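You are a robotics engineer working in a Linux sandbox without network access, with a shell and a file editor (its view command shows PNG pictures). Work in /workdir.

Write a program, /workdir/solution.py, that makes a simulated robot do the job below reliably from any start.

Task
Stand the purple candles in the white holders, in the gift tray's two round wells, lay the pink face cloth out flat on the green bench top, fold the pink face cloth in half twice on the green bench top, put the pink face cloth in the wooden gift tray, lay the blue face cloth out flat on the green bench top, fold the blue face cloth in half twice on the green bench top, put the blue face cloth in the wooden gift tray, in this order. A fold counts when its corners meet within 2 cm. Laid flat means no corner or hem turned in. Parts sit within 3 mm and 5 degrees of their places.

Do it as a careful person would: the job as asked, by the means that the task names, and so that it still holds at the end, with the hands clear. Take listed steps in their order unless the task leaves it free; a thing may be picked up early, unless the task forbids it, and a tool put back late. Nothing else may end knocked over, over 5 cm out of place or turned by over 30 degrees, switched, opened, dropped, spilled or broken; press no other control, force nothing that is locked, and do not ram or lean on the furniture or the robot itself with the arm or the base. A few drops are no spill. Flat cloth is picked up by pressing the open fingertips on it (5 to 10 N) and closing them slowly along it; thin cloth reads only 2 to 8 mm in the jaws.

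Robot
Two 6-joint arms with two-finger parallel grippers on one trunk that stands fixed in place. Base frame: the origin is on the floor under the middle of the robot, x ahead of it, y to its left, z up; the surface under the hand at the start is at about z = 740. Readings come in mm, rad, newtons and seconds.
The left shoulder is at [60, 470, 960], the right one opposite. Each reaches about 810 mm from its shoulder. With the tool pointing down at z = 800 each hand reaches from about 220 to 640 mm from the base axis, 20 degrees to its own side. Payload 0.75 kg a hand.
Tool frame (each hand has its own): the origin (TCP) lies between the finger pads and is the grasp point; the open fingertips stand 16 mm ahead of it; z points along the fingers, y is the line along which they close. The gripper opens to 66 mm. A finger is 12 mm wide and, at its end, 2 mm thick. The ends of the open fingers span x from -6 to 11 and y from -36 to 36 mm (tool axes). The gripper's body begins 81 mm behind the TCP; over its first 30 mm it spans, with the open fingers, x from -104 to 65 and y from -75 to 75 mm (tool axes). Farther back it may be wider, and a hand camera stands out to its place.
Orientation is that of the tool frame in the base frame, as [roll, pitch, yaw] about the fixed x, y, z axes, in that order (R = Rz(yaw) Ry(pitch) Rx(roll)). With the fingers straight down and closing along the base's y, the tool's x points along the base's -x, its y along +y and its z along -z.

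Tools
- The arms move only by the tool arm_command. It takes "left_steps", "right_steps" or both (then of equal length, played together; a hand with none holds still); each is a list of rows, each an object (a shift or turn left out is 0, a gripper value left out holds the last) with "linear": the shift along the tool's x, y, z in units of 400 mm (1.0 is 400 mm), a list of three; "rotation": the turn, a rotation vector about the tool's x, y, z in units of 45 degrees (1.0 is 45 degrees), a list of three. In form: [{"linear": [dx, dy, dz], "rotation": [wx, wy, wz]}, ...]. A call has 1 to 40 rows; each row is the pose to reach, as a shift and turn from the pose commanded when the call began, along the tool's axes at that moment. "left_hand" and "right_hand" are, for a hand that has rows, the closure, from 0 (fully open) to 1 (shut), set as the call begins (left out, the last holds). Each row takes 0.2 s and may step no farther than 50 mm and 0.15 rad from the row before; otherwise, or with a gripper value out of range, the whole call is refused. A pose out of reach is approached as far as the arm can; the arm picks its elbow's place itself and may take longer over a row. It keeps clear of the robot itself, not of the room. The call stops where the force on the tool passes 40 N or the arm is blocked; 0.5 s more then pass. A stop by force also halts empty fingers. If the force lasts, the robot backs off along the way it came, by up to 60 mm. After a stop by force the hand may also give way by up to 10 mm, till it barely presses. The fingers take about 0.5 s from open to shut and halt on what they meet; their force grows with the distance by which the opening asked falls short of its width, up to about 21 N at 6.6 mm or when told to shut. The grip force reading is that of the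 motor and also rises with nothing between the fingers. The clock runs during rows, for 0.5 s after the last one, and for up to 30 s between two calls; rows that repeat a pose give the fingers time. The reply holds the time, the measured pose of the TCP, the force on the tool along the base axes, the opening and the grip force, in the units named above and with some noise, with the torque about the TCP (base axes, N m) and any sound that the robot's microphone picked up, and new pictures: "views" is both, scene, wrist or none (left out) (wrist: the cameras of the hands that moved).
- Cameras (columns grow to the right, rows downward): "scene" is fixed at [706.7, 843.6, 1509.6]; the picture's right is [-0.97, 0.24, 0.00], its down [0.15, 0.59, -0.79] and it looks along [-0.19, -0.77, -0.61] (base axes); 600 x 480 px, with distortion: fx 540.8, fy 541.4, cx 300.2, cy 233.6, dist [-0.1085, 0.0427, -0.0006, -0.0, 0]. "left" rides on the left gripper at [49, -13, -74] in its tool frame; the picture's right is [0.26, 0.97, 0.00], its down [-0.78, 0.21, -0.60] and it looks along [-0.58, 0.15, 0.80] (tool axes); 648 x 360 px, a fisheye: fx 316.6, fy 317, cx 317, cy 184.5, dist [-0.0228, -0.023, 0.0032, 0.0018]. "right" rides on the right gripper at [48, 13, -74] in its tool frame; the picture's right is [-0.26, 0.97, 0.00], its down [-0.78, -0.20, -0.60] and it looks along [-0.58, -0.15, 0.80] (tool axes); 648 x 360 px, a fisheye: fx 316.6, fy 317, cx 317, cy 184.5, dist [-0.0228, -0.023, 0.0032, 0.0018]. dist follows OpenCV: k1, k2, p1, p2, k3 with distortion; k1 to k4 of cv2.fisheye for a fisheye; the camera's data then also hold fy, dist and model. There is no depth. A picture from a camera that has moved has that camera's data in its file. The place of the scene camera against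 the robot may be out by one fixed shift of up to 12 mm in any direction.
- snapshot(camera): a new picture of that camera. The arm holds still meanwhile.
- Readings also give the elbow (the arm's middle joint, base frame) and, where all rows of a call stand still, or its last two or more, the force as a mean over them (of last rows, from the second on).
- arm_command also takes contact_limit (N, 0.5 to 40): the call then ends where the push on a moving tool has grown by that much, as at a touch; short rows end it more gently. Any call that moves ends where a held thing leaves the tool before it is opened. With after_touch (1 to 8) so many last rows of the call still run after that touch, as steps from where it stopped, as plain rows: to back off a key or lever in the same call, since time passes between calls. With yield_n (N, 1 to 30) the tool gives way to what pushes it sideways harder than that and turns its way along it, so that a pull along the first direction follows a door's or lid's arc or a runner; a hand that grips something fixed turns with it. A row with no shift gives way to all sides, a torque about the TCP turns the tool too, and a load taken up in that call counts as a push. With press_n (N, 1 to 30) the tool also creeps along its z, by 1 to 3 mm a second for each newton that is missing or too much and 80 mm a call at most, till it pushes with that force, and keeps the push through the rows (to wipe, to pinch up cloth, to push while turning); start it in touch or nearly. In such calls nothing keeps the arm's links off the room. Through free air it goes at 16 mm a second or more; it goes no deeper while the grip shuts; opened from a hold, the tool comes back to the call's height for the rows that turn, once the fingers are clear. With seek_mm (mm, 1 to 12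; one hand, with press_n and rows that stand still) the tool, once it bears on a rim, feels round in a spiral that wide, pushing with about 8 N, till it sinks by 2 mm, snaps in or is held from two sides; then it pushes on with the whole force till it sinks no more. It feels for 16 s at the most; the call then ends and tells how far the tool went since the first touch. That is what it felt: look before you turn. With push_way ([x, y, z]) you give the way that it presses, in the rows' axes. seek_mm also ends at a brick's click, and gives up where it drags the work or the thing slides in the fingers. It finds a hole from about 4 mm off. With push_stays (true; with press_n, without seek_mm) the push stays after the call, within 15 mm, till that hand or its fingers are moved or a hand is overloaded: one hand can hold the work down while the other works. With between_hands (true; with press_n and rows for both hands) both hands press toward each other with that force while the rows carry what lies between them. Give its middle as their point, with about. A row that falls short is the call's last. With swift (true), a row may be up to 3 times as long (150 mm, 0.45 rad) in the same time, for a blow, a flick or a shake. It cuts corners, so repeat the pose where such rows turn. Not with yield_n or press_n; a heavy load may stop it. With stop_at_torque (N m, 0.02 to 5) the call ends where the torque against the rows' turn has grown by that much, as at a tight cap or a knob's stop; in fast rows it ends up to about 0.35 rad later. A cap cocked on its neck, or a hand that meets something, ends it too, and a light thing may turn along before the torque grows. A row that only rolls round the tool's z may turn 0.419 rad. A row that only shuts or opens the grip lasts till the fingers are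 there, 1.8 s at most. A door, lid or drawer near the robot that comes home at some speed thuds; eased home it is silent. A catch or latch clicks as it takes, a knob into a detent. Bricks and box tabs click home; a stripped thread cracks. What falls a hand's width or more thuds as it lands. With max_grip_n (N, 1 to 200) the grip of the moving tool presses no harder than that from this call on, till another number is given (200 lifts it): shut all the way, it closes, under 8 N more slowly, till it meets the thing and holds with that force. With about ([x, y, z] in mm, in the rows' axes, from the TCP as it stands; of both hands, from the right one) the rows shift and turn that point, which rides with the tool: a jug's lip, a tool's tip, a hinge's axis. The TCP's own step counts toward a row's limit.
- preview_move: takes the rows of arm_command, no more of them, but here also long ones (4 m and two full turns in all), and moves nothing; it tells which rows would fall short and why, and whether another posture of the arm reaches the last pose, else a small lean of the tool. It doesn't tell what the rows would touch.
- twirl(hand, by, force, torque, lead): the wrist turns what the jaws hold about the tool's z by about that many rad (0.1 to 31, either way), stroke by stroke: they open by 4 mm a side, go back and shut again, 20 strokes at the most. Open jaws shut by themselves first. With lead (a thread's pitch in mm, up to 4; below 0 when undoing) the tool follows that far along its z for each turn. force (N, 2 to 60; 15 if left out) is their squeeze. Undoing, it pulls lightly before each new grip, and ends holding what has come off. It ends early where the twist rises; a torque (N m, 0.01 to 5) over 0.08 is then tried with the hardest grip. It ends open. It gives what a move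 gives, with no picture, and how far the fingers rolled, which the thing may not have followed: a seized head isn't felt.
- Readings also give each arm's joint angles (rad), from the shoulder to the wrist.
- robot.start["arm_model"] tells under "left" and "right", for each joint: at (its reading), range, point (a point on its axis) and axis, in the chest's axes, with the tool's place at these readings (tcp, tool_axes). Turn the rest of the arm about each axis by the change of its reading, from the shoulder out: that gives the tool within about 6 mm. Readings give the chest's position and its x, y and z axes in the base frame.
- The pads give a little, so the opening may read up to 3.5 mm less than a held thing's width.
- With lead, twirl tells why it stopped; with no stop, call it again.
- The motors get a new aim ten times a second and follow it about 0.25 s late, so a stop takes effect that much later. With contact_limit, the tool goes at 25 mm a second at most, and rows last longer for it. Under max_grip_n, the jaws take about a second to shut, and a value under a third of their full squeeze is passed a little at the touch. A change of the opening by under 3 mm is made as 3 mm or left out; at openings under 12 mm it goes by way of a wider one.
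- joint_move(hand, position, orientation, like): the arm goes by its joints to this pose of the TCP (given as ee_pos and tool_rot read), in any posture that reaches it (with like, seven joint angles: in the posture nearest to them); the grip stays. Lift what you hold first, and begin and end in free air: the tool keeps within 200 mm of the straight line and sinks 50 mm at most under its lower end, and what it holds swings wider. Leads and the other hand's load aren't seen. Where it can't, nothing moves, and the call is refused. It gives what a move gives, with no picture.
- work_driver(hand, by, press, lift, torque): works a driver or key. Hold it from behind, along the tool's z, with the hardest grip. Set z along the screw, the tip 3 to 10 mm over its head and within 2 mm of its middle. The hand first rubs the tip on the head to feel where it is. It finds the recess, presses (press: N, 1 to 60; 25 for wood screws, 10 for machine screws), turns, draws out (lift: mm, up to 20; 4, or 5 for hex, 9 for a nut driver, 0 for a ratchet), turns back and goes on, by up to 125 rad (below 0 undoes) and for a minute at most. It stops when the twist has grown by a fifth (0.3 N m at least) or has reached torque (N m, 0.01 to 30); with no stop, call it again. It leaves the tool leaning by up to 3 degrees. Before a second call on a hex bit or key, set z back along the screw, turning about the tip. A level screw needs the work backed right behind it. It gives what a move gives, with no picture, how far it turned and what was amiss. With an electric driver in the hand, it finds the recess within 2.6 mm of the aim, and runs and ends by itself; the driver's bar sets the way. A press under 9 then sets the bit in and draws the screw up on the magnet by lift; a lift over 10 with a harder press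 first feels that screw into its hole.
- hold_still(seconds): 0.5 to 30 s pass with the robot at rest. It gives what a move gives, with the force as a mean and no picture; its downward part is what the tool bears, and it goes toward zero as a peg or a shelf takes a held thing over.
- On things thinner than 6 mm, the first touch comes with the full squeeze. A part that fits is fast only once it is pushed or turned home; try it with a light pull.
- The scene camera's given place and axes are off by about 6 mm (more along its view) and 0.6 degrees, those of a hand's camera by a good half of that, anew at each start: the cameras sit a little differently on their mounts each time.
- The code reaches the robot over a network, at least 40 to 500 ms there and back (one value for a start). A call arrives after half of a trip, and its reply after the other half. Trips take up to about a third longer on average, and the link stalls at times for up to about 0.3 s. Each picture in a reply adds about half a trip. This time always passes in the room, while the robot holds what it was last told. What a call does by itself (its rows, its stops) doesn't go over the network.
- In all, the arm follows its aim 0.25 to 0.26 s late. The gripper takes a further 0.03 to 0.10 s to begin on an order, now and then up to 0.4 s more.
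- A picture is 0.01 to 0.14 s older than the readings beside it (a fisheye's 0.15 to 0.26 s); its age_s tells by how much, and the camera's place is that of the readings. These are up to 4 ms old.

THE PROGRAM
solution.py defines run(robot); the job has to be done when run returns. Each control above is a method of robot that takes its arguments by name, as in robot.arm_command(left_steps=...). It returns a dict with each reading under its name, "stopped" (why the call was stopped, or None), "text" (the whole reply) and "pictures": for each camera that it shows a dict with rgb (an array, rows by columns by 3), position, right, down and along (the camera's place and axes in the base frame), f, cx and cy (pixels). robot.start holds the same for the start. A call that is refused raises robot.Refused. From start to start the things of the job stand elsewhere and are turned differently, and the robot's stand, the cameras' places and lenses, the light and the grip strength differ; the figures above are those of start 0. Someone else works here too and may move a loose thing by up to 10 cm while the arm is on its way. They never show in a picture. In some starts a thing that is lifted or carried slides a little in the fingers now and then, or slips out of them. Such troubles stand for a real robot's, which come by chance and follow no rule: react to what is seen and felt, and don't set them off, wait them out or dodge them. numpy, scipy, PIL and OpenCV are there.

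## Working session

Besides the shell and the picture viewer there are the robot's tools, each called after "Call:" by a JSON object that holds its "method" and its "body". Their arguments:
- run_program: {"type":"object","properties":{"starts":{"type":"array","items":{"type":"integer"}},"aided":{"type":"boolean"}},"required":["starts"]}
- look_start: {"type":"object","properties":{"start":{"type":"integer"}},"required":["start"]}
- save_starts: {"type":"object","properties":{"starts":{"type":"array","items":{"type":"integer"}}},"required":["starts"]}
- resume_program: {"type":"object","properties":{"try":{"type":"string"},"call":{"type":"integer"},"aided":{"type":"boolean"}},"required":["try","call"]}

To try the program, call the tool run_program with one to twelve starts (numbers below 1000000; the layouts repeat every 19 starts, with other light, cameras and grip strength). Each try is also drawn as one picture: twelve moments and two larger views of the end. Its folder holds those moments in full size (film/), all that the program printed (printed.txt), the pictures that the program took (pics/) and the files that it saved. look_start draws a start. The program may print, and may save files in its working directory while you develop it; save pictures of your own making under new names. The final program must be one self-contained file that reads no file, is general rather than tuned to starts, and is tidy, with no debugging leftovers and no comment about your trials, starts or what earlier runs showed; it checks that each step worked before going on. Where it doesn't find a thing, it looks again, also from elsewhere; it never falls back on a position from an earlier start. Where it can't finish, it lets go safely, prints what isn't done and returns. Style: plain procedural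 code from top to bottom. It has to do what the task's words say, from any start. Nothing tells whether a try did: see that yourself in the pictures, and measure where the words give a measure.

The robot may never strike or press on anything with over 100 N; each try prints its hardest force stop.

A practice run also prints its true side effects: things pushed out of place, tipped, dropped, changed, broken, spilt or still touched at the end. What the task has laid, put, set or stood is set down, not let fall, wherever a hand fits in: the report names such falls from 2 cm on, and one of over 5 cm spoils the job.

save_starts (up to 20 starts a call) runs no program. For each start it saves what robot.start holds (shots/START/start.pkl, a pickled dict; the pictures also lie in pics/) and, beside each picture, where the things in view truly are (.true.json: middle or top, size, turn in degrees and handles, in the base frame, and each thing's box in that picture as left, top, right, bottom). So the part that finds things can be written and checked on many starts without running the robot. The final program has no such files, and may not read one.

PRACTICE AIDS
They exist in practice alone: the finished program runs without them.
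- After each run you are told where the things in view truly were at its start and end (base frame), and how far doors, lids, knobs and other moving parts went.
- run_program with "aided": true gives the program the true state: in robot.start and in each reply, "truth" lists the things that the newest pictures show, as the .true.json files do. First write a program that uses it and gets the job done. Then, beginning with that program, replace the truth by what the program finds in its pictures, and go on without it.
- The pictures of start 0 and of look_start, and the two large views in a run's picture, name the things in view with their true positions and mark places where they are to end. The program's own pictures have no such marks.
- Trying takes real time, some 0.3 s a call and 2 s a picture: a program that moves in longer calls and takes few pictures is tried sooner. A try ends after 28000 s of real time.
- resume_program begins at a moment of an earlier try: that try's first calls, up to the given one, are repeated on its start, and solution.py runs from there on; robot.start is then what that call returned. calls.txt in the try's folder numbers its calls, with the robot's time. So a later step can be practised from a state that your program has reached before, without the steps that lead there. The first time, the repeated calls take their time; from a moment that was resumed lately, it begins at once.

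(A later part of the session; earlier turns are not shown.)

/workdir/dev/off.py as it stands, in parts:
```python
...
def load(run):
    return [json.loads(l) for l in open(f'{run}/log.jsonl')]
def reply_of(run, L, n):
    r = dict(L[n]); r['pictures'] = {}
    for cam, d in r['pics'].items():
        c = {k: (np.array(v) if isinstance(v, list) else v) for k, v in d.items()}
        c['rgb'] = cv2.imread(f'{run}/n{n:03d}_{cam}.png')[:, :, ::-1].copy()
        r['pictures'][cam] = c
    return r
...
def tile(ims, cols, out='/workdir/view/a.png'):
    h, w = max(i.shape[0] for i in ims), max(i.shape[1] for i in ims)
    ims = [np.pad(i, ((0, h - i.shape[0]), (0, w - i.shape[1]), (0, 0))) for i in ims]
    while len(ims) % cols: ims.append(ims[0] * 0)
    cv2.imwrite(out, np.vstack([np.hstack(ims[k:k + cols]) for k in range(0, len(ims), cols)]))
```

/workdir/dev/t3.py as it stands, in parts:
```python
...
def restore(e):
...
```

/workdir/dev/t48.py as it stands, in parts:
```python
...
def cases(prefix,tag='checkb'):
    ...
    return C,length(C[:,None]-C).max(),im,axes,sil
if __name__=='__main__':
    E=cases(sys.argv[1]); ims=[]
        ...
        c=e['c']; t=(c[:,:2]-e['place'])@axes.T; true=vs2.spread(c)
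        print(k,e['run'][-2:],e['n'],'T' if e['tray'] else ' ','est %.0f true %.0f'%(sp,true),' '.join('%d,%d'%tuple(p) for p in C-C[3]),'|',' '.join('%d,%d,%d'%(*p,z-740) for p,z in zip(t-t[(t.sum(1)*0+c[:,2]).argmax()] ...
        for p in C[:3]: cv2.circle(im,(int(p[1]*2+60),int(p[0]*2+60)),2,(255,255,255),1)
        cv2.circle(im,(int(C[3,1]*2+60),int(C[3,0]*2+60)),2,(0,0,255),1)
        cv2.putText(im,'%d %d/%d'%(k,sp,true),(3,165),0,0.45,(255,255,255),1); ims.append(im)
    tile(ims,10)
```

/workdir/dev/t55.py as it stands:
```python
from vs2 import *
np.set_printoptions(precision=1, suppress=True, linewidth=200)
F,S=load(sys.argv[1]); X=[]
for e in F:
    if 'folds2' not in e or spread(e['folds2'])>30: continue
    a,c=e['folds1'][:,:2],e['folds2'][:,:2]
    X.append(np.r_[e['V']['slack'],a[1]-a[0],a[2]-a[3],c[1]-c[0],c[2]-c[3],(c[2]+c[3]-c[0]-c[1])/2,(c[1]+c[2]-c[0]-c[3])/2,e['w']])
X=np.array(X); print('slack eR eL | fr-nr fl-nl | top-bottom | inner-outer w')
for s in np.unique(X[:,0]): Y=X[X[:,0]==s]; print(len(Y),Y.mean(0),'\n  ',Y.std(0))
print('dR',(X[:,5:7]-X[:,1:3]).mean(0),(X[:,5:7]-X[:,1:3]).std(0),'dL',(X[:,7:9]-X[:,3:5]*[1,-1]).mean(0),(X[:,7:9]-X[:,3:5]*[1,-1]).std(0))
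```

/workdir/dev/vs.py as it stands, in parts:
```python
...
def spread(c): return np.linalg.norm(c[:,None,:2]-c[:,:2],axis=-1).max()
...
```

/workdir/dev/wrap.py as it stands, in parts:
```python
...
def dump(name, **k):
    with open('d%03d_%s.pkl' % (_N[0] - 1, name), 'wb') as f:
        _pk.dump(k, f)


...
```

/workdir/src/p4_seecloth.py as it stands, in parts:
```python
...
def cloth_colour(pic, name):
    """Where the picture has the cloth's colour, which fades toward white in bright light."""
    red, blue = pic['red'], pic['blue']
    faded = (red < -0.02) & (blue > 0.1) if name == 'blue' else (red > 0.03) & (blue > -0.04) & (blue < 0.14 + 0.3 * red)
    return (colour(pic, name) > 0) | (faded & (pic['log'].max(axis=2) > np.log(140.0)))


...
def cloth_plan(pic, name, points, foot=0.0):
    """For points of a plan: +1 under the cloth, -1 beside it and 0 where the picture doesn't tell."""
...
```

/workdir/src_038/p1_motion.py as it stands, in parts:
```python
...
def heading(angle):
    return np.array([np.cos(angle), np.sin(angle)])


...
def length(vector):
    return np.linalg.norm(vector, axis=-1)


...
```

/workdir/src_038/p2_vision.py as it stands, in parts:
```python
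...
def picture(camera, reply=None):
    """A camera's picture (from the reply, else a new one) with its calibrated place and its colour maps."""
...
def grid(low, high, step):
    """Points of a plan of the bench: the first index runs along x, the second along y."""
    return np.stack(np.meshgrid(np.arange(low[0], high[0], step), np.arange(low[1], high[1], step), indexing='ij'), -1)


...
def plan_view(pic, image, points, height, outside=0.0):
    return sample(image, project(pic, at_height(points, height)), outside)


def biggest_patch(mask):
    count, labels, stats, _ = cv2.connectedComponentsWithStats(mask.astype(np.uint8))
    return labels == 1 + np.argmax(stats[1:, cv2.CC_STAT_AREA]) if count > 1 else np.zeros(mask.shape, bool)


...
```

```bash
cd /workdir/dev; cat > t65.py <<'E'
from t48 import *
import pickle
def prep(prefix):
    out=[]
    for e in cases(prefix):
        for dn in (-1,0):
            n=e['n']+dn; restore(e['L'][n]); pic=picture('right',reply_of(e['run'],e['L'],n))
            out.append(dict(run=e['run'],n=n,name=e['name'],place=e['place'],yaw=e['yaw'],c=e['c'],tray=e['tray'],e=e['L'][n],view=dn))
    return out
if __name__=='__main__':
    E=prep('038'); pickle.dump(E,open('/tmp/checks038.pkl','wb'))
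    ims=[]
    for k in range(0,48,2):
        e=E[k*3]; restore(e['e']); pic=picture('right',reply_of(e['run'],{e['n']:e['e']},e['n']))
        axes=np.array([heading(e['yaw']),heading(e['yaw']+np.pi/2)]); local=grid((-20,-20),(50,50),0.5); points=e['place']+local@axes
        light=np.log(cv2.GaussianBlur(np.asarray(pic['rgb'],np.float32).sum(2),(0,0),1.0)+24)
        P=plan_view(pic,light,points,5.0*e['tray']+22)
        g=np.hypot(*np.gradient(P))*2
        ims.append(np.hstack([np.clip((P-P[100:,100:].mean())*300+170,0,255),np.clip(g*3000,0,255)]).astype(np.uint8)[...,None].repeat(3,2))
        cv2.putText(ims[-1],'%d %s'%(k*3,e['name'][0]),(3,135),0,0.4,(0,255,255),1)
    tile(ims,5)
E
python3 t65.py
```

```text
(no output)
```

View /workdir/view/a.png

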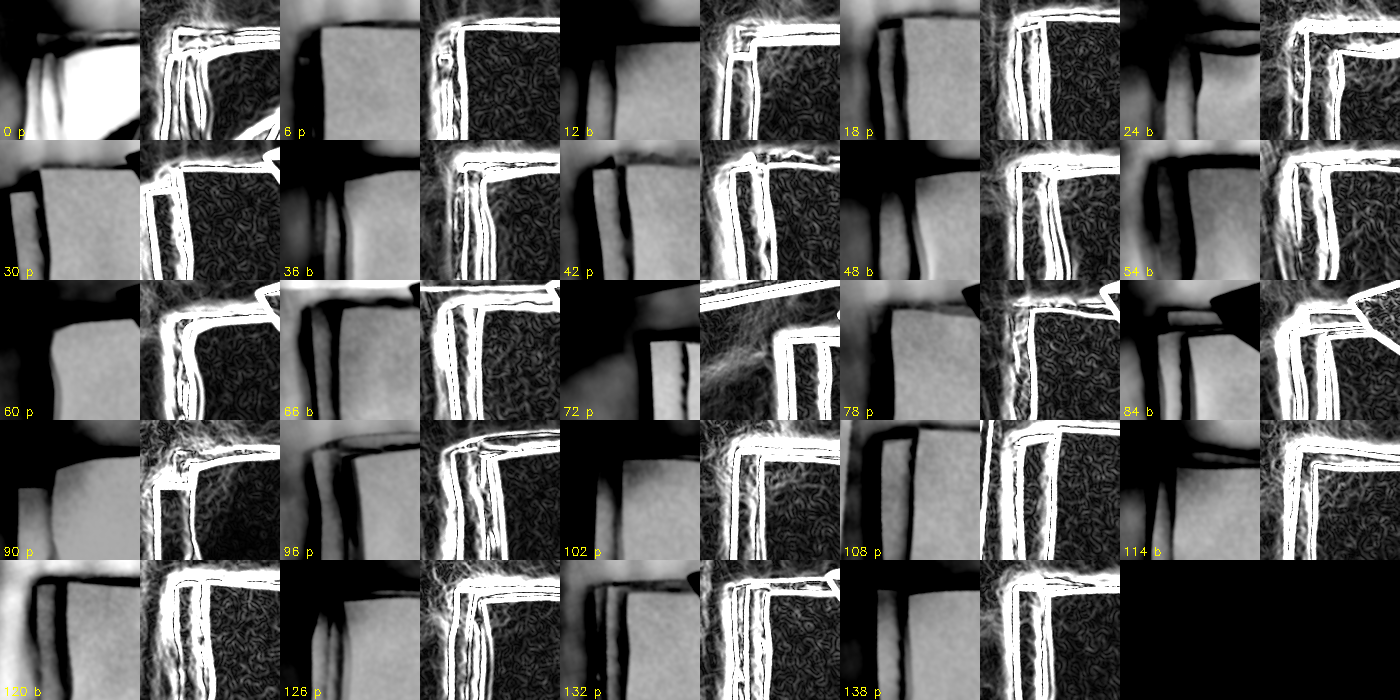

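```bash
cd /workdir/dev; cat > t66.py <<'E'
from t3 import *
import pickle, vs2
def visible_corners(pic,name,place,axes,foot,top,thr=0.05):
    local=grid((-30,-30),(55,55),0.5); points=place+local@axes
    light=plan_view(pic,np.log(cv2.GaussianBlur(np.asarray(pic['rgb'],np.float32).sum(2),(0,0),1.0)+24),points,top)
    smooth=(2*np.hypot(*np.gradient(light))<thr)&(plan_view(pic,cloth_colour(pic,name),points,top)>0.5)
    count,labels=cv2.connectedComponents(cv2.erode(smooth.astype(np.uint8),np.ones((5,5))),connectivity=4)
    inner=labels[((local>28)&(local<48)).all(-1)]; face=labels==np.bincount(inner[inner>0],minlength=1).argmax()
    tc=local[face][local[face].sum(1).argmin()]-2.5
    sil=biggest_patch(cv2.morphologyEx((cloth_plan(pic,name,points,foot+5.0)>0.5).astype(np.uint8),cv2.MORPH_OPEN,np.ones((5,5))))
    P=local[sil]; S=np.array([P[(P@heading(a)).argmin()] for a in (0.35,0.785,1.22)])
    im=plan_view(pic,pic['rgb'],points,top)[:,:,::-1]; im=np.clip(255*(im/255.)**0.7,0,255).astype(np.uint8).copy()
    cv2.drawContours(im,cv2.findContours(face.astype(np.uint8),cv2.RETR_LIST,cv2.CHAIN_APPROX_NONE)[0],-1,(0,255,255),1)
    return np.vstack([S,tc]),im
if __name__=='__main__':
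    E=pickle.load(open('/tmp/checks038.pkl','rb')); ims=[]; X=[]
    for k,e in enumerate(E):
        restore(e['e']); pic=picture('right',reply_of(e['run'],{e['n']:e['e']},e['n']))
        axes=np.array([heading(e['yaw']),heading(e['yaw']+np.pi/2)])
        C,im=visible_corners(pic,e['name'],e['place'],axes,5.0*e['tray'],5.0*e['tray']+22,float(sys.argv[1]))
        c=e['c'][np.argsort(e['c'][:,2])]; t=(c[:,:2]-e['place'])@axes.T
        T=np.array([t[(t@heading(a)).argmin()] for a in (0.35,0.785,1.22)]+[t[3]])
        sp=lambda p:length(p[:,None]-p).max()
        X.append(np.r_[e['view'],e['tray'],sp(C),sp(T),sp(t),C[3]-C[1]-(T[3]-T[1]),e['name']=='blue'])
        if abs(sp(C)-sp(T))>4 :
            print(k,e['run'][-2:],e['n'],'T' if e['tray'] else ' ','est %.0f vis %.0f true %.0f'%(sp(C),sp(T),sp(t)),' '.join('%d,%d'%tuple(p) for p in C-C[3]),'|',' '.join('%d,%d,%d'%(*p,z-740) for p,z in zip(t-t[3],c[:,2])))
            for p in C[:3]: cv2.circle(im,(int(p[1]*2+60),int(p[0]*2+60)),2,(255,255,255),1)
            cv2.circle(im,(int(C[3,1]*2+60),int(C[3,0]*2+60)),2,(0,0,255),1)
            cv2.putText(im,'%d %d/%d'%(k,sp(C),sp(T)),(3,165),0,0.45,(255,255,255),1); ims.append(im)
    X=np.array(X); X=X[X[:,4]<35]
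    for v in (-1,0):
        for t in (0,1):
            Y=X[(X[:,0]==v)&(X[:,1]==t)]; d=Y[:,2]-Y[:,3]; d2=Y[:,2]-Y[:,4]
            print(v,t,len(Y),'vs visible %.1f %.1f  vs true %.1f %.1f'%(np.median(d),d.std(),np.median(d2),d2.std()),np.median(Y[:,5:7],0),Y[:,5:7].std(0))
    tile(ims,9)
E
python3 t66.py 0.05
```

```text
0 25 208   est 17 vis 12 true 14 -10,-12 -9,-13 -9,-13 0,0 | -6,-10,7 5,-12,10 0,-7,21 0,0,31
1 25 209   est 18 vis 12 true 14 -8,-16 -8,-16 -7,-16 0,0 | -6,-10,7 5,-12,10 0,-7,21 0,0,31
2 25 224 T est 57 vis 19 true 19 -56,2 -49,-9 -48,-10 0,0 | 6,-6,8 9,-16,14 0,-3,23 0,0,29
3 25 225 T est 54 vis 19 true 19 -53,-2 -45,-16 -45,-16 0,0 | 6,-6,8 9,-16,14 0,-3,23 0,0,29
10 25 396 T est 5 vis 13 true 17 -3,-3 -3,-4 -3,-4 0,0 | -4,-3,8 11,-7,14 6,-9,20 0,0,26
11 25 397 T est 5 vis 13 true 17 -2,-4 -2,-4 -2,-4 0,0 | -4,-3,8 11,-7,14 6,-9,20 0,0,26
25 30 457   est 25 vis 18 true 18 -15,-17 -13,-20 -11,-22 0,0 | -8,-12,3 -6,-17,7 -8,-13,13 0,0,24
33 32 299   est 15 vis 23 true 23 -6,-4 1,-14 2,-15 0,0 | 1,-13,6 -6,-4,7 10,-19,15 0,0,22
49 34 401   est 21 vis 15 true 16 -12,-17 -12,-17 -12,-17 0,0 | 9,-12,3 4,-12,9 0,-15,16 0,0,27
52 34 484   est 20 vis 16 true 16 -2,-19 -2,-19 0,-20 0,0 | 1,-12,3 -2,-14,8 -2,-15,19 0,0,31
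53 34 485   est 36 vis 16 true 16 -24,-26 -24,-26 -24,-26 0,0 | 1,-12,3 -2,-14,8 -2,-15,19 0,0,31
56 35 193   est 8 vis 0 true 11 4,2 5,0 8,-2 0,0 | 4,1,8 10,1,11 5,1,18 0,0,23
57 35 194   est 6 vis 0 true 11 3,3 5,0 5,0 0,0 | 4,1,8 10,1,11 5,1,18 0,0,23
58 35 210 T est 6 vis 0 true 14 4,4 4,3 5,2 0,0 | 3,11,11 14,3,13 8,-1,19 0,0,23
59 35 211 T est 6 vis 0 true 14 3,4 3,4 4,4 0,0 | 3,11,11 14,3,13 8,-1,19 0,0,23
61 35 268   est 5 vis 0 true 6 0,-3 0,-3 0,-4 0,0 | 0,0,3 0,4,13 4,1,17 0,0,29
62 35 283 T est 6 vis 0 true 9 4,0 4,0 6,-1 0,0 | 8,2,8 4,0,14 5,1,20 0,0,31
63 35 284 T est 6 vis 0 true 9 3,2 3,1 6,-1 0,0 | 8,2,8 4,0,14 5,1,20 0,0,31
69 35 461   est 19 vis 6 true 18 2,2 2,2 17,-9 0,0 | 2,-5,7 17,-5,9 0,2,13 0,0,25
70 35 476 T est 6 vis 0 true 24 4,4 5,3 5,3 0,0 | 12,1,8 3,5,11 23,2,13 0,0,22
71 35 477 T est 7 vis 0 true 24 4,5 5,4 5,4 0,0 | 12,1,8 3,5,11 23,2,13 0,0,22
72 36 183   est 7 vis 16 true 17 4,5 4,4 5,3 0,0 | 7,-2,5 1,1,9 0,-16,13 0,0,21
73 36 184   est 11 vis 16 true 17 9,6 9,6 9,6 0,0 | 7,-2,5 1,1,9 0,-16,13 0,0,21
80 36 357   est 25 vis 16 true 22 1,7 9,-14 10,-15 0,0 | 6,0,3 7,-14,11 0,6,11 0,0,24
83 36 374 T est 26 vis 21 true 21 2,5 18,-15 18,-15 0,0 | 17,3,8 16,-13,13 5,1,16 0,0,28
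88 37 304   est 45 vis 18 true 18 32,31 32,31 32,31 0,0 | -6,-9,3 -4,-7,14 10,-15,18 0,0,27
89 37 305   est 45 vis 18 true 18 32,31 33,30 33,30 0,0 | -6,-9,3 -4,-7,14 10,-15,18 0,0,27
91 37 436   est 57 vis 22 true 22 32,32 32,32 53,22 0,0 | -3,-7,5 1,-3,10 12,-18,17 0,0,27
95 38 166   est 23 vis 14 true 14 -15,-16 -15,-17 -11,-19 0,0 | -7,-12,7 -1,-13,12 0,-2,19 0,0,26
97 38 182 T est 30 vis 15 true 15 -23,-15 -18,-23 -18,-23 0,0 | 0,-6,8 2,-15,14 0,-3,29 0,0,37
115 39 418   est 6 vis 14 true 14 -5,-4 -5,-4 -4,-4 0,0 | 7,-11,3 3,-9,10 -5,-6,15 0,0,21
122 40 310   est 7 vis 18 true 18 -5,-5 -5,-5 -5,-5 0,0 | -2,-1,3 11,-3,13 12,-10,20 0,0,26
123 40 311   est 7 vis 18 true 18 -4,-4 -4,-5 -3,-5 0,0 | -2,-1,3 11,-3,13 12,-10,20 0,0,26
124 40 327 T est 22 vis 17 true 18 3,5 4,2 21,-6 0,0 | 2,5,8 14,0,15 15,-6,21 0,0,26
125 40 328 T est 9 vis 17 true 18 3,3 8,-3 8,-3 0,0 | 2,5,8 14,0,15 15,-6,21 0,0,26
129 42 242 T est 24 vis 20 true 20 -10,-21 -10,-22 -10,-22 0,0 | 4,-5,8 6,-18,12 0,-3,23 0,0,28
145 50 252 T est 23 vis 16 true 16 -19,-6 -10,-20 -9,-21 0,0 | -5,-2,8 2,-16,12 -1,-4,22 0,0,30
148 50 327 T est 24 vis 19 true 22 0,5 12,-15 12,-15 0,0 | 8,4,8 0,2,14 8,-17,23 0,0,28
-1 0 39 vs visible 2.2 5.2  vs true 1.6 5.9 [-0.05  0.69] [6.47 7.39]
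-1 1 37 vs visible 1.1 6.4  vs true -0.6 9.0 [-1.59 -0.5 ] [10.75  4.38]
0 0 39 vs visible 2.3 8.3  vs true 0.6 8.8 [0.17 0.65] [10.64  9.95]
0 1 37 vs visible 0.7 6.7  vs true -1.9 9.3 [-1.57 -0.87] [11.33  4.26]
```

View /workdir/view/a.png

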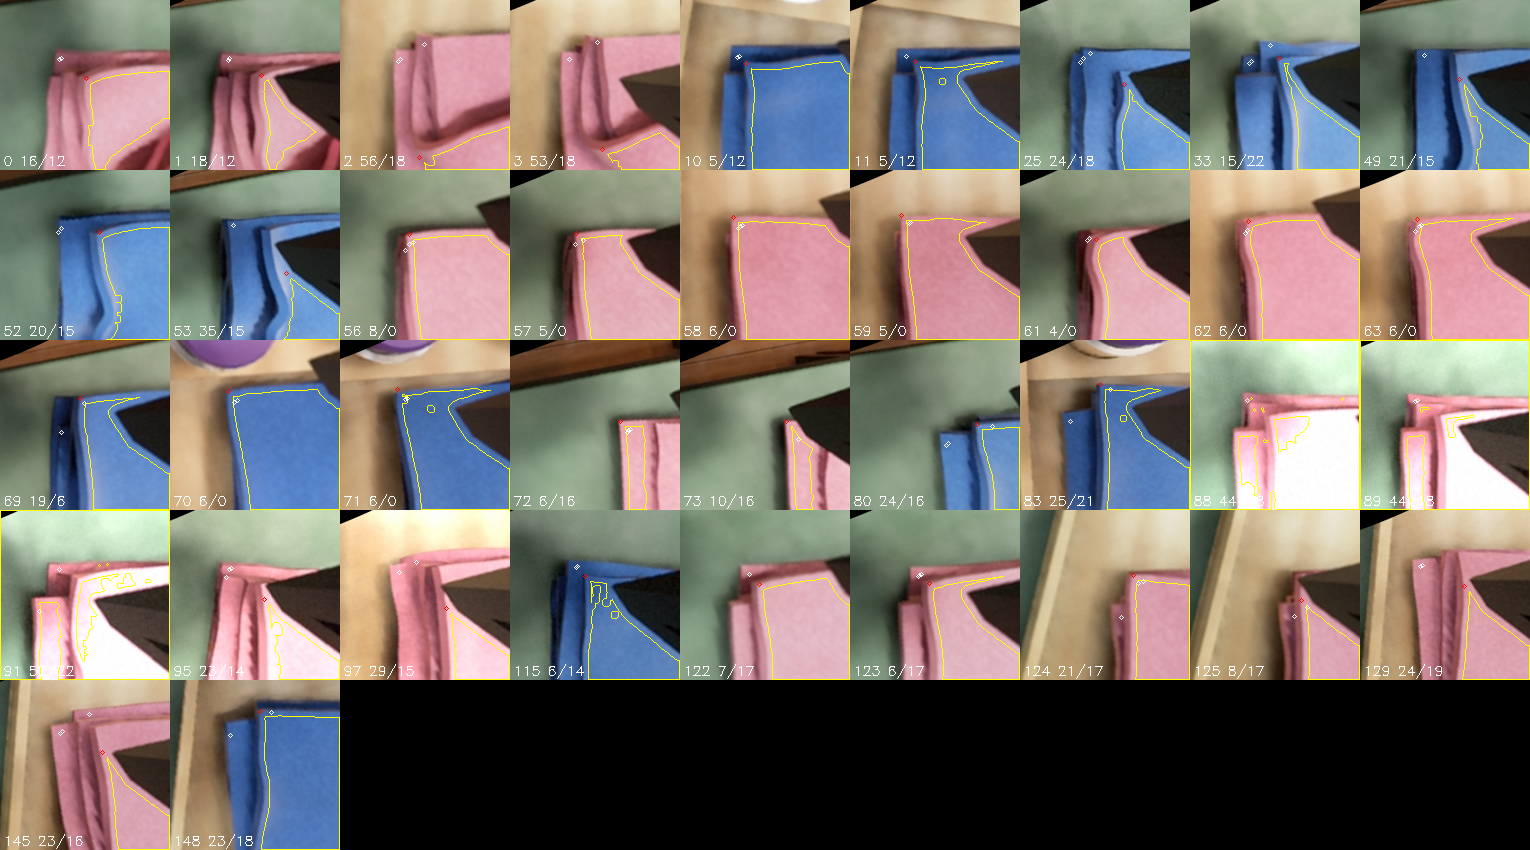

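```bash
cd /workdir/dev; python3 t55.py 038; cat > t67.py <<'E'
import numpy as np
r=np.random.default_rng(0); N=40000
def sp(c): return np.linalg.norm(c[:,:,None]-c[:,None],axis=-1).max((1,2))
T=np.array([(4.6,4.3),(0.4,-2.6),(-0.1,-0.3),(-4.9,-1.4)])
n=lambda s:r.standard_t(6,size=(N,2))*0.82*np.array(s)
def seen(c,se,extra=None):
    P=c.copy()
    for k in range(3):
        hid=np.zeros(N,bool)
        for j in range(4):
            if j!=k: hid|=(c[:,j]<c[:,k]+1.5).all(1)&((j>k)|(c[:,j]<c[:,k]-1.5).any(1))&((j>k)|True)
        P[hid,k]=c[hid,3]
    P=P+r.normal(size=P.shape)*se
    return sp(P if extra is None else np.concatenate([P,extra[:,None]],1))
def run(gx,gy,tb,tt,tx=3.3,ty=0,gain=0.6,memory=True,infer=None):
    sysR,sysL=n((6,3)),n((3,3.5)); bR=np.zeros((N,2)); bL=np.zeros((N,2)); sysT=n((2,2))
    OK=np.ones(N,bool); F1=np.zeros(N); F2=np.zeros(N)
    for cloth in range(2):
        done=np.zeros(N,bool); ok=np.zeros(N,bool)
        for it in range(12):
            a=~done
            zR=sysR-bR+n((3.3,3)); zL=sysL-bL+n((3,3.5)); mR=zR+n((1.5,1.5)); mL=zL+n((1.5,1.5))
            g=gain/(1+0.5*F1[:,None]); bR+=a[:,None]*g*mR; bL+=a[:,None]*g*mL; F1+=a
            gate=(np.abs(np.c_[mR,mL])<[gx,gy,gx,gy]).all(1)
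            eR=np.array([1.7,2.8])+zR+n((2,2.5)); eL=np.array([-1.1,-9.4])+zL*[1,-1]+n((2.5,2.5))
            low=np.stack([0*eR,eR],1); up=np.stack([eL,0*eL],1)
            up=up+(low.min(1)-up.min(1)+sysT+n((2.8,3.3)))[:,None]; up=up-up.mean((0,1))+low.mean((0,1))+[tx,ty]
            c=np.concatenate([low,up],1); t=c+T+np.stack([n((1.9,1.9)) for _ in range(4)],1)
            F2+=a&gate
            acc=gate&(seen(c,1.0,low.min(1)+n((2,2)) if memory else None)<tb)&(seen(t,1.0)<tt)
            ok|=a&acc&(np.maximum(sp(c),sp(t))<=20); done|=acc
        OK&=ok
    print((gx,gy,tb,tt,tx,ty,memory),'try ok %.3f  F1s %.1f (95%% %d) F2s %.1f'%(OK.mean(),F1.mean(),np.percentile(F1,95),F2.mean()))
run(99,99,99,99); run(99,99,17,18); run(9,9,17,18,memory=False); run(9,9,17,18); run(7,9,17,18); run(7,7,17,18); run(7,7,18,18);run(7,7,19,19); run(7,7,17,17); run(7,9,18,18,5,1); run(7,9,19,18,6,2); run(9,9,19,18,6,2);run(9,12,19,18,6,2)
E
python3 t67.py
```

```text
slack eR eL | fr-nr fl-nl | top-bottom | inner-outer w
20 [ 15.   -0.5   3.4   1.   -7.5  -2.1   1.8   1.4 -13.8   0.8   0.6  -0.4  -6.    7. ] 
   [0.  7.1 5.2 3.9 3.8 7.1 5.2 6.3 5.4 4.4 6.1 5.4 1.9 1.3]
19 [ 25.    1.6   6.4  -0.7 -14.2   2.2   0.6  -1.1  -7.2  -2.3   4.9   0.6  -3.3   6.4] 
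   [0.  6.8 4.4 3.7 5.2 7.3 4.6 4.7 5.7 5.4 4.4 4.8 2.8 1. ]
dR [-0.5 -3.6] [2.5 3.4] dL [  0.  -21.4] [4.  4.6]
(99, 99, 99, 99, 3.3, 0, True) try ok 0.676  F1s 2.0 (95% 2) F2s 2.0
(99, 99, 17, 18, 3.3, 0, True) try ok 0.885  F1s 2.9 (95% 5) F2s 2.9
(9, 9, 17, 18, 3.3, 0, False) try ok 0.933  F1s 3.3 (95% 6) F2s 2.6
(9, 9, 17, 18, 3.3, 0, True) try ok 0.937  F1s 3.4 (95% 6) F2s 2.8
(7, 9, 17, 18, 3.3, 0, True) try ok 0.944  F1s 3.8 (95% 7) F2s 2.7
(7, 7, 17, 18, 3.3, 0, True) try ok 0.950  F1s 4.2 (95% 8) F2s 2.7
(7, 7, 18, 18, 3.3, 0, True) try ok 0.946  F1s 4.0 (95% 7) F2s 2.5
(7, 7, 19, 19, 3.3, 0, True) try ok 0.944  F1s 3.8 (95% 7) F2s 2.4
(7, 7, 17, 17, 3.3, 0, True) try ok 0.952  F1s 4.3 (95% 8) F2s 2.8
(7, 9, 18, 18, 5, 1, True) try ok 0.961  F1s 3.9 (95% 7) F2s 2.8
(7, 9, 19, 18, 6, 2, True) try ok 0.968  F1s 4.0 (95% 7) F2s 2.8
(9, 9, 19, 18, 6, 2, True) try ok 0.964  F1s 3.6 (95% 7) F2s 2.9
(9, 12, 19, 18, 6, 2, True) try ok 0.958  F1s 3.4 (95% 6) F2s 2.9
```

```bash
cd /workdir/runs; for s in 38 40; do echo == $s; grep -E "PLAN|SHAPE|NOT SIG|NO POS|CARRY|MAKE|take out|CANDLES|PACKED|STOPPED|in tray|pinched (l|r)|TRUTH folds" 038_start$s/dbg.txt | sed -E 's/array//g; s/pinched (left|right) \[[^]]*\]/pin \1/' | cut -c1-170 | awk '/CANDLES/{f=1} f' | grep -v "pin " | head -75; done
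```

```text
== 38
[87 190s] CANDLES DONE
[88 194s] TRUTH folds 0 pink 355,360,3 314,243,3 354,227,17 446,385,3 sides [124, 43, 183, 94] spread 193 open 0.44 top 57
[88 194s] SHAPE 0 [191.4 198.7] misfit 53 area 0.50 [369.9 293.8] False
[88 194s] PLAN 0.33 {'left': (([365.2, 184.9]), 17.0)}
[98 226s] TRUTH folds 0 pink 454,150,3 299,171,14 402,322,3 430,80,22 sides [156, 183, 244, 74] spread 243 open 0.41 top 36
[98 226s] SHAPE 0 [132.2 267.7] misfit 84 area 0.40 [387.5 228.3] False
[98 226s] PLAN 0.83 {'left': (([395.1,  90.4]), 17.0)}
[108 256s] TRUTH folds 0 pink 290,201,7 437,43,5 493,135,9 394,352,12 sides [216, 108, 239, 183] spread 311 open 0.46 top 33
[108 256s] SHAPE 0 [143.7 277. ] misfit 81 area 0.44 [392.1 205.2] False
[108 256s] PLAN 0.55 {'left': (([293.8, 213.6]), 17.0), 'right': (([401.7,  97.4]), 0.0)}
[119 288s] TRUTH folds 0 pink 281,102,10 325,-142,17 395,-95,12 520,68,11 sides [248, 84, 205, 241] spread 286 open 0.59 top 35
[119 288s] SHAPE 0 [215.2 221.2] misfit 93 area 0.56 [401.1  11.5] False
[119 288s] PLAN 0.43 {'left': (([284.5, 112.7]), 17.0), 'right': (([ 340.5, -129.2]), 17.0)}
[130 318s] TRUTH folds 0 pink 274,87,8 286,-165,8 535,-155,3 530,100,11 sides [252, 249, 255, 256] spread 360 open 1.00 top 11
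[130 318s] SHAPE 0 [258.4 259.5] misfit 22 area 0.99 [412.8 -26.4] False
[130 318s] PLAN 1.36 {'left': (([536.5, 111.2]), 17.0), 'right': (([ 539.7, -151.5]), 17.0)}
[141 346s] TRUTH folds 0 pink 533,99,3 532,-158,4 276,-149,9 279,107,9 sides [257, 256, 256, 254] spread 366 open 1.00 top 10
[141 346s] SHAPE 0 [259.4 260.4] misfit 13 area 1.01 [410.7 -22.2] True
[152 376s] TRUTH folds 1 pink 303,81,15 317,-150,15 313,-155,8 305,102,8 sides [231, 6, 257, 21] spread 257 open 0.51 top 26
[152 376s] SHAPE 1 [130.5 260.1] misfit 15 area 0.51 [374.6 -21.9] True
[164 410s] TRUTH folds 2 pink 293,47,19 291,37,12 285,38,7 293,50,26 sides [10, 6, 14, 3] spread 14 open 0.27 top 39
[164 410s] SHAPE 2 [131.3 162.8] misfit 10 area 0.31 [358.2 114.9] False
[173 433s] STOPPED stopped in row 3 (right hand): the force on the tool passed its limit at 40 N (the readings are from after the
[180 456s] TRUTH folds 3 pink 536,-345,29 538,-357,14 535,-349,8 535,-342,37 sides [12, 9, 7, 3] spread 15 open 0.26 top 49
[180 456s] in tray [133.5 144.3] misfit 14 [-0.3  5.4]
[188 479s] take out W 13.00
[193 494s] TRUTH folds 0 pink 353,88,44 362,73,32 360,84,28 349,97,60 sides [17, 11, 17, 10] spread 27 open 0.20 top 65
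[193 494s] SHAPE 0 [126.8 141.2] misfit 22 area 0.24 [415.2 133.6] False
[193 494s] PLAN 1.00 {'left': (([346.3, 197.2]), 17.0)}
[194 498s] NOT SIGHTED
[195 501s] TRUTH folds 0 pink 353,88,44 362,73,32 360,84,28 349,97,60 sides [17, 11, 17, 10] spread 27 open 0.20 top 65
[195 501s] SHAPE 0 [127.3 142. ] misfit 22 area 0.24 [415.  133.2] False
[195 501s] PLAN 0.49 {'left': (([417.5,  52.4]), 17.0)}
[205 533s] TRUTH folds 0 pink 268,71,10 397,262,55 435,261,7 365,46,21 sides [230, 38, 226, 100] spread 252 open 0.43 top 55
[205 533s] SHAPE 0 [138.3 258.5] misfit 53 area 0.44 [367.7 202.7] False
[205 533s] PLAN 0.83 {'left': (([359.8, 355.2]), 17.0), 'right': (([265.3, 138.7]), 0.0)}
[216 565s] TRUTH folds 0 pink 298,-166,7 368,67,17 417,162,8 528,-70,5 sides [243, 107, 257, 249] spread 348 open 0.79 top 29
[216 565s] SHAPE 0 [232.6 256.5] misfit 70 area 0.79 [376.4   8. ] False
[216 565s] PLAN 1.41 {'left': (([422.1, 167.7]), 17.0), 'right': (([533.6, -62.9]), 17.0)}
[217 570s] NOT SIGHTED
[218 575s] TRUTH folds 0 pink 298,-166,7 368,67,17 417,162,8 528,-70,5 sides [243, 107, 257, 249] spread 348 open 0.79 top 29
[218 575s] SHAPE 0 [232.7 256.8] misfit 70 area 0.79 [376.4   8.1] False
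[218 575s] PLAN 1.34 {'left': (([288.7, 122.5]), 17.0), 'right': (([ 292.9, -150. ]), 17.0)}
[229 605s] TRUTH folds 0 pink 299,-170,8 363,65,16 429,155,8 528,-84,5 sides [244, 112, 259, 245] spread 350 open 0.81 top 24
[229 605s] SHAPE 0 [229.7 259.6] misfit 58 area 0.81 [381.5   2.6] False
[229 605s] PLAN 0.79 {'left': (([533.5, -76.6]), 17.0)}
[230 610s] NO POSES
[231 614s] TRUTH folds 0 pink 299,-170,8 363,65,16 429,155,8 528,-84,5 sides [244, 112, 259, 245] spread 350 open 0.81 top 24
[231 614s] SHAPE 0 [228.8 262.9] misfit 51 area 0.81 [384.    3.8] False
[231 614s] PLAN 0.83 {'left': (([285.3, 119. ]), 17.0), 'right': (([ 286.8, -117.2]), 0.0)}
[242 643s] TRUTH folds 0 pink 293,-178,9 360,61,16 434,146,7 523,-97,5 sides [248, 113, 259, 244] spread 353 open 0.81 top 27
[242 643s] SHAPE 0 [226.8 259.3] misfit 54 area 0.80 [379.8  -5.8] False
[242 643s] PLAN 1.31 {'left': (([438.4, 152.6]), 17.0), 'right': (([528.5, -90. ]), 17.0)}
[244 651s] NOT SIGHTED
[245 656s] TRUTH folds 0 pink 293,-178,9 360,61,16 434,146,7 523,-97,5 sides [248, 113, 259, 244] spread 353 open 0.81 top 27
[245 656s] SHAPE 0 [225.9 259.5] misfit 53 area 0.80 [380.3  -5.6] False
[245 656s] PLAN 1.00 {'left': (([436.5, 154.7]), 17.0)}
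[255 689s] TRUTH folds 0 pink 519,15,13 307,122,3 373,342,8 335,91,3 sides [237, 230, 254, 199] spread 358 open 0.51 top 28
[255 689s] SHAPE 0 [166.4 300.3] misfit 97 area 0.52 [401.5 172.3] False
[255 689s] PLAN 0.33 {'left': (([391.2, 365.8]), 17.0), 'right': (([312.4, 130.2]), 17.0)}
[266 720s] TRUTH folds 0 pink 530,-161,3 276,-150,4 315,95,15 502,96,5 sides [254, 248, 187, 259] spread 334 open 0.87 top 28
[266 720s] SHAPE 0 [242.1 258.3] misfit 28 area 0.87 [412.7 -34.9] False
[266 720s] PLAN 1.30 {'left': (([504.4, 105. ]), 17.0), 'right': (([ 536.2, -155.5]), 17.0)}
[277 750s] TRUTH folds 0 pink 292,-172,9 537,-146,10 520,111,3 264,81,9 sides [246, 258, 258, 255] spread 363 open 1.00 top 10
[277 750s] SHAPE 0 [259.  258.3] misfit 21 area 0.99 [409.7 -26.5] False
[277 750s] PLAN 0.78 {'left': (([268.3,  90.8]), 17.0), 'right': (([ 290.8, -129.4]), 0.0)}
[288 780s] TRUTH folds 0 pink 280,-158,4 487,-156,13 534,89,3 276,99,5 sides [207, 249, 258, 257] spread 354 open 0.93 top 30
[288 780s] SHAPE 0 [259.5 249. ] misfit 45 area 0.92 [408.6 -24.2] False
[288 780s] PLAN 0.60 {'left': (([538. ,  95.4]), 17.0), 'right': (([530.2, -90.6]), 0.0)}
[299 810s] TRUTH folds 0 pink 556,-127,3 304,-155,3 276,95,11 528,129,4 sides [254, 252, 254, 258] spread 361 open 1.00 top 11
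[299 810s] SHAPE 0 [259.8 257.9] misfit 9 area 1.00 [421.4  -9.9] True
[310 842s] TRUTH folds 1 pink 359,-155,17 346,-150,3 320,105,7 311,89,16 sides [14, 256, 18, 249] spread 262 open 0.52 top 19
[310 842s] SHAPE 1 [129.7 261.6] misfit 15 area 0.51 [395.1 -10.4] True
[322 876s] TRUTH folds 2 pink 313,32,11 303,42,3 308,46,25 296,44,15 sides [14, 6, 12, 21] spread 20 open 0.27 top 36
[322 876s] SHAPE 2 [138.3 154. ] misfit 17 area 0.31 [370.3 115.8] False
== 40
[144 238s] CANDLES DONE
[145 241s] TRUTH folds 0 pink 428,440,3 383,326,3 424,343,33 509,442,3 sides [123, 44, 130, 81] spread 171 open 0.39 top 51
[145 241s] SHAPE 0 [179.2 164.9] misfit 29 area 0.41 [437.2 351.8] False
[145 241s] PLAN 1.00 {'left': (([516. , 445.9]), 17.0)}
[155 268s] TRUTH folds 0 pink 319,64,7 408,52,7 356,92,26 373,305,3 sides [90, 66, 214, 247] spread 255 open 0.38 top 34
[155 268s] SHAPE 0 [125.9 238.9] misfit 56 area 0.39 [396.8 166.7] False
[155 268s] PLAN 0.37 {'left': (([451.5, 204.1]), 0.0), 'right': (([438.7,  46.5]), 17.0)}
[166 296s] TRUTH folds 0 pink 491,92,3 298,23,4 377,74,15 369,245,3 sides [205, 94, 171, 196] spread 233 open 0.43 top 59
[166 296s] SHAPE 0 [202.2 192.4] misfit 80 area 0.45 [363.4 121.8] False
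[166 296s] PLAN 1.04 {'left': (([495. ,  92.7]), 17.0), 'right': (([325.8, -22. ]), 17.0)}
[167 300s] NOT SIGHTED
[168 304s] TRUTH folds 0 pink 491,92,3 298,23,4 377,74,15 369,245,3 sides [205, 94, 171, 196] spread 233 open 0.43 top 59
[168 304s] SHAPE 0 [202.2 192.1] misfit 80 area 0.45 [363.4 121.7] False
[168 304s] PLAN 0.88 {'left': (([494.6,  93.2]), 17.0)}
[178 330s] TRUTH folds 0 pink 389,321,3 460,138,3 322,4,12 417,142,3 sides [196, 192, 168, 181] spread 324 open 0.50 top 37
[178 330s] SHAPE 0 [169.6 267.2] misfit 101 area 0.49 [359.5 158.5] False
[178 330s] PLAN 0.52 {'left': (([394.7, 324.7]), 17.0), 'right': (([468.1,  64. ]), 17.0)}
[179 334s] NO POSES
[180 337s] TRUTH folds 0 pink 389,321,3 460,138,3 322,4,12 417,142,3 sides [196, 192, 168, 181] spread 324 open 0.50 top 37
[180 337s] SHAPE 0 [169.7 267.3] misfit 101 area 0.49 [359.5 158.6] False
[180 337s] PLAN 0.50 {'left': (([454.1,  57.7]), 0.0), 'right': (([325. ,  -2.2]), 17.0)}
[191 366s] TRUTH folds 0 pink 462,247,3 376,100,9 315,6,3 566,31,3 sides [170, 112, 252, 240] spread 282 open 0.68 top 32
[191 366s] SHAPE 0 [237.2 213.7] misfit 50 area 0.66 [423.5 117.8] False
[191 366s] PLAN 0.89 {'left': (([506.9, 249.9]), 17.0)}
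[201 398s] TRUTH folds 0 pink 359,274,3 429,134,42 378,27,6 370,179,3 sides [157, 119, 152, 96] spread 247 open 0.44 top 42
[201 398s] SHAPE 0 [128.7 256. ] misfit 39 area 0.44 [399.9 160.5] False
[201 398s] PLAN 0.92 {'left': (([378.2,  25.2]), 17.0)}
[211 424s] TRUTH folds 0 pink 437,29,4 317,80,3 368,328,12 390,112,22 sides [130, 253, 217, 95] spread 306 open 0.44 top 36
[211 424s] SHAPE 0 [142.3 263.9] misfit 65 area 0.43 [384.8 168.3] False
[211 424s] PLAN 0.93 {'left': (([488.4,  60. ]), 17.0)}
[221 450s] TRUTH folds 0 pink 409,287,3 331,165,3 287,74,5 399,196,3 sides [145, 101, 166, 92] spread 245 open 0.34 top 39
[221 450s] SHAPE 0 [116.7 232.1] misfit 50 area 0.33 [375.7 186.4] False
[221 450s] PLAN 0.48 {'left': (([438.7, 206.5]), 0.0), 'right': (([406.7,  73.4]), 17.0)}
[232 478s] TRUTH folds 0 pink 512,177,10 408,38,17 405,-16,6 366,128,29 sides [174, 54, 149, 154] spread 220 open 0.40 top 53
[232 478s] SHAPE 0 [140.2 220. ] misfit 54 area 0.38 [393.8 101.7] False
[232 478s] PLAN 0.77 {'left': (([517.3, 173.9]), 17.0), 'right': (([407.1, -19.5]), 17.0)}
[243 505s] TRUTH folds 0 pink 305,175,13 296,60,5 295,-52,9 398,41,4 sides [115, 112, 139, 163] spread 227 open 0.41 top 58
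[243 505s] SHAPE 0 [152.6 228. ] misfit 45 area 0.43 [381.5  61.2] False
[243 505s] PLAN 1.00 {'left': (([297.3,  61.3]), 17.0)}
[253 529s] TRUTH folds 0 pink 352,79,14 359,331,3 335,131,28 392,94,3 sides [252, 201, 68, 43] spread 252 open 0.34 top 38
[253 529s] SHAPE 0 [121.9 241. ] misfit 56 area 0.36 [400.8 193.9] False
[253 529s] PLAN 1.36 {'left': (([362.9, 333.2]), 17.0), 'right': (([351.3,  67.1]), 17.0)}
[264 557s] TRUTH folds 0 pink 306,-71,10 297,183,3 544,121,5 433,-97,30 sides [254, 255, 245, 130] spread 311 open 0.79 top 30
[264 557s] SHAPE 0 [233.8 271.4] misfit 71 area 0.82 [390.7  36.2] False
[264 557s] PLAN 0.74 {'left': (([546.8, 121.3]), 17.0), 'right': (([458.5, -77.8]), 0.0)}
[275 584s] TRUTH folds 0 pink 497,-57,3 500,199,3 299,194,3 303,-58,3 sides [256, 201, 252, 194] spread 323 open 0.88 top 15
[275 584s] SHAPE 0 [224.4 262.2] misfit 12 area 0.88 [416.8  69.3] False
[275 584s] PLAN 0.90 {'left': (([303.3, 196.3]), 17.0), 'right': (([306.2, -62.1]), 17.0)}
[286 610s] TRUTH folds 0 pink 548,-65,3 552,192,6 302,193,3 296,-57,3 sides [257, 250, 250, 252] spread 357 open 1.00 top 10
[286 610s] SHAPE 0 [257.9 261.5] misfit 8 area 1.01 [427.6  64.4] True
[297 640s] TRUTH folds 1 pink 339,-56,17 340,193,14 335,201,3 325,-54,3 sides [249, 9, 255, 14] spread 257 open 0.53 top 17
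[297 640s] SHAPE 1 [132.5 269.9] misfit 12 area 0.53 [394.   65.4] True
[309 668s] TRUTH folds 2 pink 318,41,13 317,34,20 307,47,26 304,46,3 sides [7, 16, 3, 15] spread 17 open 0.27 top 43
[309 668s] SHAPE 2 [140.2 149. ] misfit 12 area 0.30 [371.5  81.9] True
[326 710s] TRUTH folds 3 pink 545,-236,15 548,-242,21 531,-239,26 532,-233,8 sides [7, 17, 6, 13] spread 18 open 0.26 top 44
[326 710s] in tray [133.3 130.9] misfit 24 [-14.8   6.2]
[330 720s] PACKED pink
[331 723s] TRUTH folds 0 blue 591,471,3 598,367,4 560,294,3 654,397,32 sides [104, 82, 139, 97] spread 179 open 0.20 top 69
[331 723s] SHAPE 0 [ 91.  185.2] misfit 42 area 0.20 [609.9 386.4] False
[331 723s] PLAN 0.84 {'left': (([623.7, 496.5]), 17.0)}
[341 751s] TRUTH folds 0 blue 351,194,3 414,96,3 444,74,3 383,205,3 sides [117, 37, 145, 34] spread 151 open 0.35 top 34
[341 751s] SHAPE 0 [142.7 208.9] misfit 54 area 0.35 [411.5 187. ] False
[341 751s] PLAN 0.35 {'left': (([378.8, 312.4]), 17.0), 'right': (([355.8,  87.4]), 17.0)}
[352 779s] TRUTH folds 0 blue 342,231,3 413,-2,6 388,-30,3 391,208,5 sides [244, 38, 238, 54] spread 265 open 0.38 top 40
[352 779s] SHAPE 0 [130.7 230.2] misfit 32 area 0.40 [370.2  98. ] False
[352 779s] PLAN 0.97 {'left': (([347.7, 233.8]), 17.0), 'right': (([311. , -17.5]), 17.0)}
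[360 798s] TRUTH folds 0 blue 331,236,3 425,4,6 399,-25,3 382,210,5 sides [250, 39, 236, 57] spread 269 open 0.39 top 41
[360 798s] SHAPE 0 [129.1 235. ] misfit 32 area 0.40 [368.8 101.7] False
[360 798s] PLAN 0.52 {'left': (([335. , 238.9]), 17.0), 'right': (([327.8, -22.6]), 17.0)}
[371 825s] TRUTH folds 0 blue 435,203,5 335,-15,4 346,-83,3 447,144,7 sides [240, 69, 248, 60] spread 299 open 0.42 top 37
[371 825s] SHAPE 0 [123.  265.3] misfit 33 area 0.42 [370.2  63.7] False
[371 825s] PLAN 0.87 {'left': (([439.3, 203.4]), 17.0)}
[381 854s] TRUTH folds 0 blue 379,318,3 408,84,3 365,-27,3 417,162,3 sides [236, 119, 196, 161] spread 345 open 0.56 top 27
[381 854s] SHAPE 0 [142.3 308.6] misfit 57 area 0.56 [416.8 144.5] False
[381 854s] PLAN 0.45 {'left': (([382.8, 320.5]), 17.0)}
```

```bash
cd /workdir/dev; cat > t68.py <<'E'
from vs2 import *
np.set_printoptions(precision=1, suppress=True, linewidth=200)
F,S=load(sys.argv[1]); X=[]
for e in F:
    if 'folds2' not in e or spread(e['folds2'])>30: continue
    a,b,c=e['folds1'][:,:2],e['dragged'][:,:2],e['folds2'][:,:2]
    X.append(np.r_[c[0]-b[0],c[1]-b[1],(b[1]-b[0])-(a[1]-a[0])])
X=np.array(X); print('nr, fr motion in page turn; eR change in drag',np.median(X,0),X.std(0)); print(np.abs(X).max(0))
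E
python3 t68.py 038; cd ../runs; grep -h -B1 "SHAPE 2" 038*/dbg.txt | grep -v "^--" | paste - - | sed -E 's/.*spread ([0-9]+) open ([0-9.]+) top ([0-9]+).*SHAPE 2 (\[[^]]*\]) misfit ([0-9]+) area ([0-9.]+).*/\1 top \3 \4 mf \5/' | sort -n | awk '{printf "%s | ", $0} NR%4==0{print ""}'; echo; grep -h -B1 "in tray" 038*/dbg.txt | grep -v "^--" | paste - - | sed -E 's/.*folds . ([a-z]).*spread ([0-9]+) open ([0-9.]+) top ([0-9]+).*in tray (.*)/\2 \1 top \4 \5/' | sort -n | awk '{printf "%s | ", $0} NR%3==0{print ""}'
```

```text
nr, fr motion in page turn; eR change in drag [ 0.  0. -1. -1.  1. -2.] [1.1 2.3 2.2 3.1 1.2 2.6]
[ 6. 10.  6. 12.  3.  7.]
6 top 36 [138.5 141.8] mf 10 | 9 top 30 [135.2 137.8] mf 11 | 9 top 34 [143.5 134.9] mf 11 | 10 top 33 [143.5 146.7] mf 16 | 
10 top 38 [131.4 130.2] mf 6 | 11 top 31 [139.7 139.2] mf 13 | 11 top 34 [142.2 145.6] mf 16 | 11 top 36 [141.4 141.9] mf 13 | 
12 top 37 [142.4 133.7] mf 10 | 12 top 51 [142.8 137. ] mf 14 | 13 top 48 [135.8 140. ] mf 13 | 14 top 34 [136.8 135.8] mf 12 | 
14 top 39 [131.3 162.8] mf 10 | 14 top 41 [143.2 137.8] mf 17 | 14 top 63 [138.2 137.7] mf 12 | 15 top 31 [136.  133.8] mf 10 | 
15 top 31 [144.6 146.5] mf 15 | 15 top 33 [134.9 146.2] mf 11 | 15 top 36 [141.1 146.1] mf 15 | 17 top 32 [135.9 144.1] mf 9 | 
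17 top 38 [141.4 138.2] mf 14 | 17 top 43 [138.8 145.1] mf 14 | 17 top 43 [140.2 149. ] mf 12 | 17 top 44 [136.9 157.3] mf 16 | 
18 top 39 [130.5 137.6] mf 6 | 18 top 40 [148.5 139.7] mf 8 | 18 top 46 [135.  137.8] mf 12 | 19 top 35 [135.9 146.7] mf 13 | 
19 top 36 [136.4 136.8] mf 14 | 19 top 40 [135.6 139.6] mf 11 | 20 top 36 [138.3 154. ] mf 17 | 20 top 40 [144.5 137. ] mf 11 | 
21 top 32 [134.5 141. ] mf 10 | 21 top 34 [137.1 149.1] mf 8 | 21 top 34 [143.4 136.1] mf 14 | 21 top 36 [145.4 146.8] mf 12 | 
21 top 51 [135.8 142.8] mf 13 | 22 top 39 [133.8 138.6] mf 12 | 22 top 40 [134.6 147.5] mf 13 | 36 top 41 [146.  141.5] mf 17 | 
46 top 50 [133.4 137.6] mf 10 | 
9 p top 43 [128.8 130.1] misfit 10 [-12.7  -1.2] | 14 b top 41 [128.3 130.9] misfit 11 [-8.8 15.5] | 14 p top 37 [126.7 135.1] misfit 7 [-8.5  6.6] | 
14 p top 38 [132.  134.1] misfit 8 [-6.9 10. ] | 14 p top 38 [133.5 134.4] misfit 11 [-13.2  -3.4] | 15 b top 37 [129.7 136.9] misfit 9 [-15.3   9.7] | 
15 p top 49 [133.5 144.3] misfit 14 [-0.3  5.4] | 16 b top 41 [128.9 128.5] misfit 8 [-12.   12.3] | 16 b top 44 [128.8 135. ] misfit 9 [-7.8 13.9] | 
16 b top 50 [122.7 130. ] misfit 17 [-10.8  10.7] | 16 p top 42 [127.2 136.8] misfit 9 [-10.2   7. ] | 16 p top 45 [127.7 131. ] misfit 10 [-2.1  5. ] | 
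16 p top 49 [129.7 124.5] misfit 10 [-9.8 26.6] | 17 b top 40 [128.4 135.2] misfit 6 [-12.7  10.1] | 17 b top 42 [135.3 130.3] misfit 10 [-10.1  10.7] | 
18 b top 38 [125.7 123.4] misfit 15 [-7.4 -8.6] | 18 b top 41 [128.  138.1] misfit 15 [-19.1  10.4] | 18 b top 42 [128.3 132.2] misfit 12 [-9.  12.6] | 
18 p top 38 [130.6 139.5] misfit 10 [-17.2   3.6] | 18 p top 44 [133.3 130.9] misfit 24 [-14.8   6.2] | 18 p top 61 [132.9 133.9] misfit 32 [ 1.7 22.3] | 
19 p top 36 [128.7 139.1] misfit 9 [-16.    7.2] | 19 p top 38 [128.9 122.9] misfit 10 [-12.6  -6.3] | 19 p top 40 [129.2 142.8] misfit 11 [-8.5 14.5] | 
20 p top 38 [129.9 137.9] misfit 7 [-7.6 15.1] | 21 b top 37 [130.9 125. ] misfit 10 [-21.6 -10.8] | 21 p top 37 [131.4 135.3] misfit 9 [-2.  14.8] | 
22 b top 39 [129.9 131.2] misfit 9 [-14.    3.6] | 22 b top 50 [126.8 128.3] misfit 11 [-21.6   2.3] | 22 p top 48 [128.1 119.4] misfit 9 [-7.7 10.5] | 
24 b top 41 [127.7 142.4] misfit 12 [-11.4  10. ] | 24 b top 46 [131.9 120.9] misfit 25 [-25.8   1.3] | 24 p top 39 [135.6 132.7] misfit 9 [-18.8  -0.3] | 
25 b top 44 [125.6 130. ] misfit 13 [-13.1  16.6] | 26 b top 49 [132.4 135.4] misfit 20 [-18.1  -6.9] | 26 p top 42 [126.  115.5] misfit 13 [-3.5 -2.9] | 
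27 p top 46 [129.2 140.7] misfit 18 [-7.2 17.7] | 36 b top 57 [127.1 110.6] misfit 20 [-6.8 10.1] | 
```

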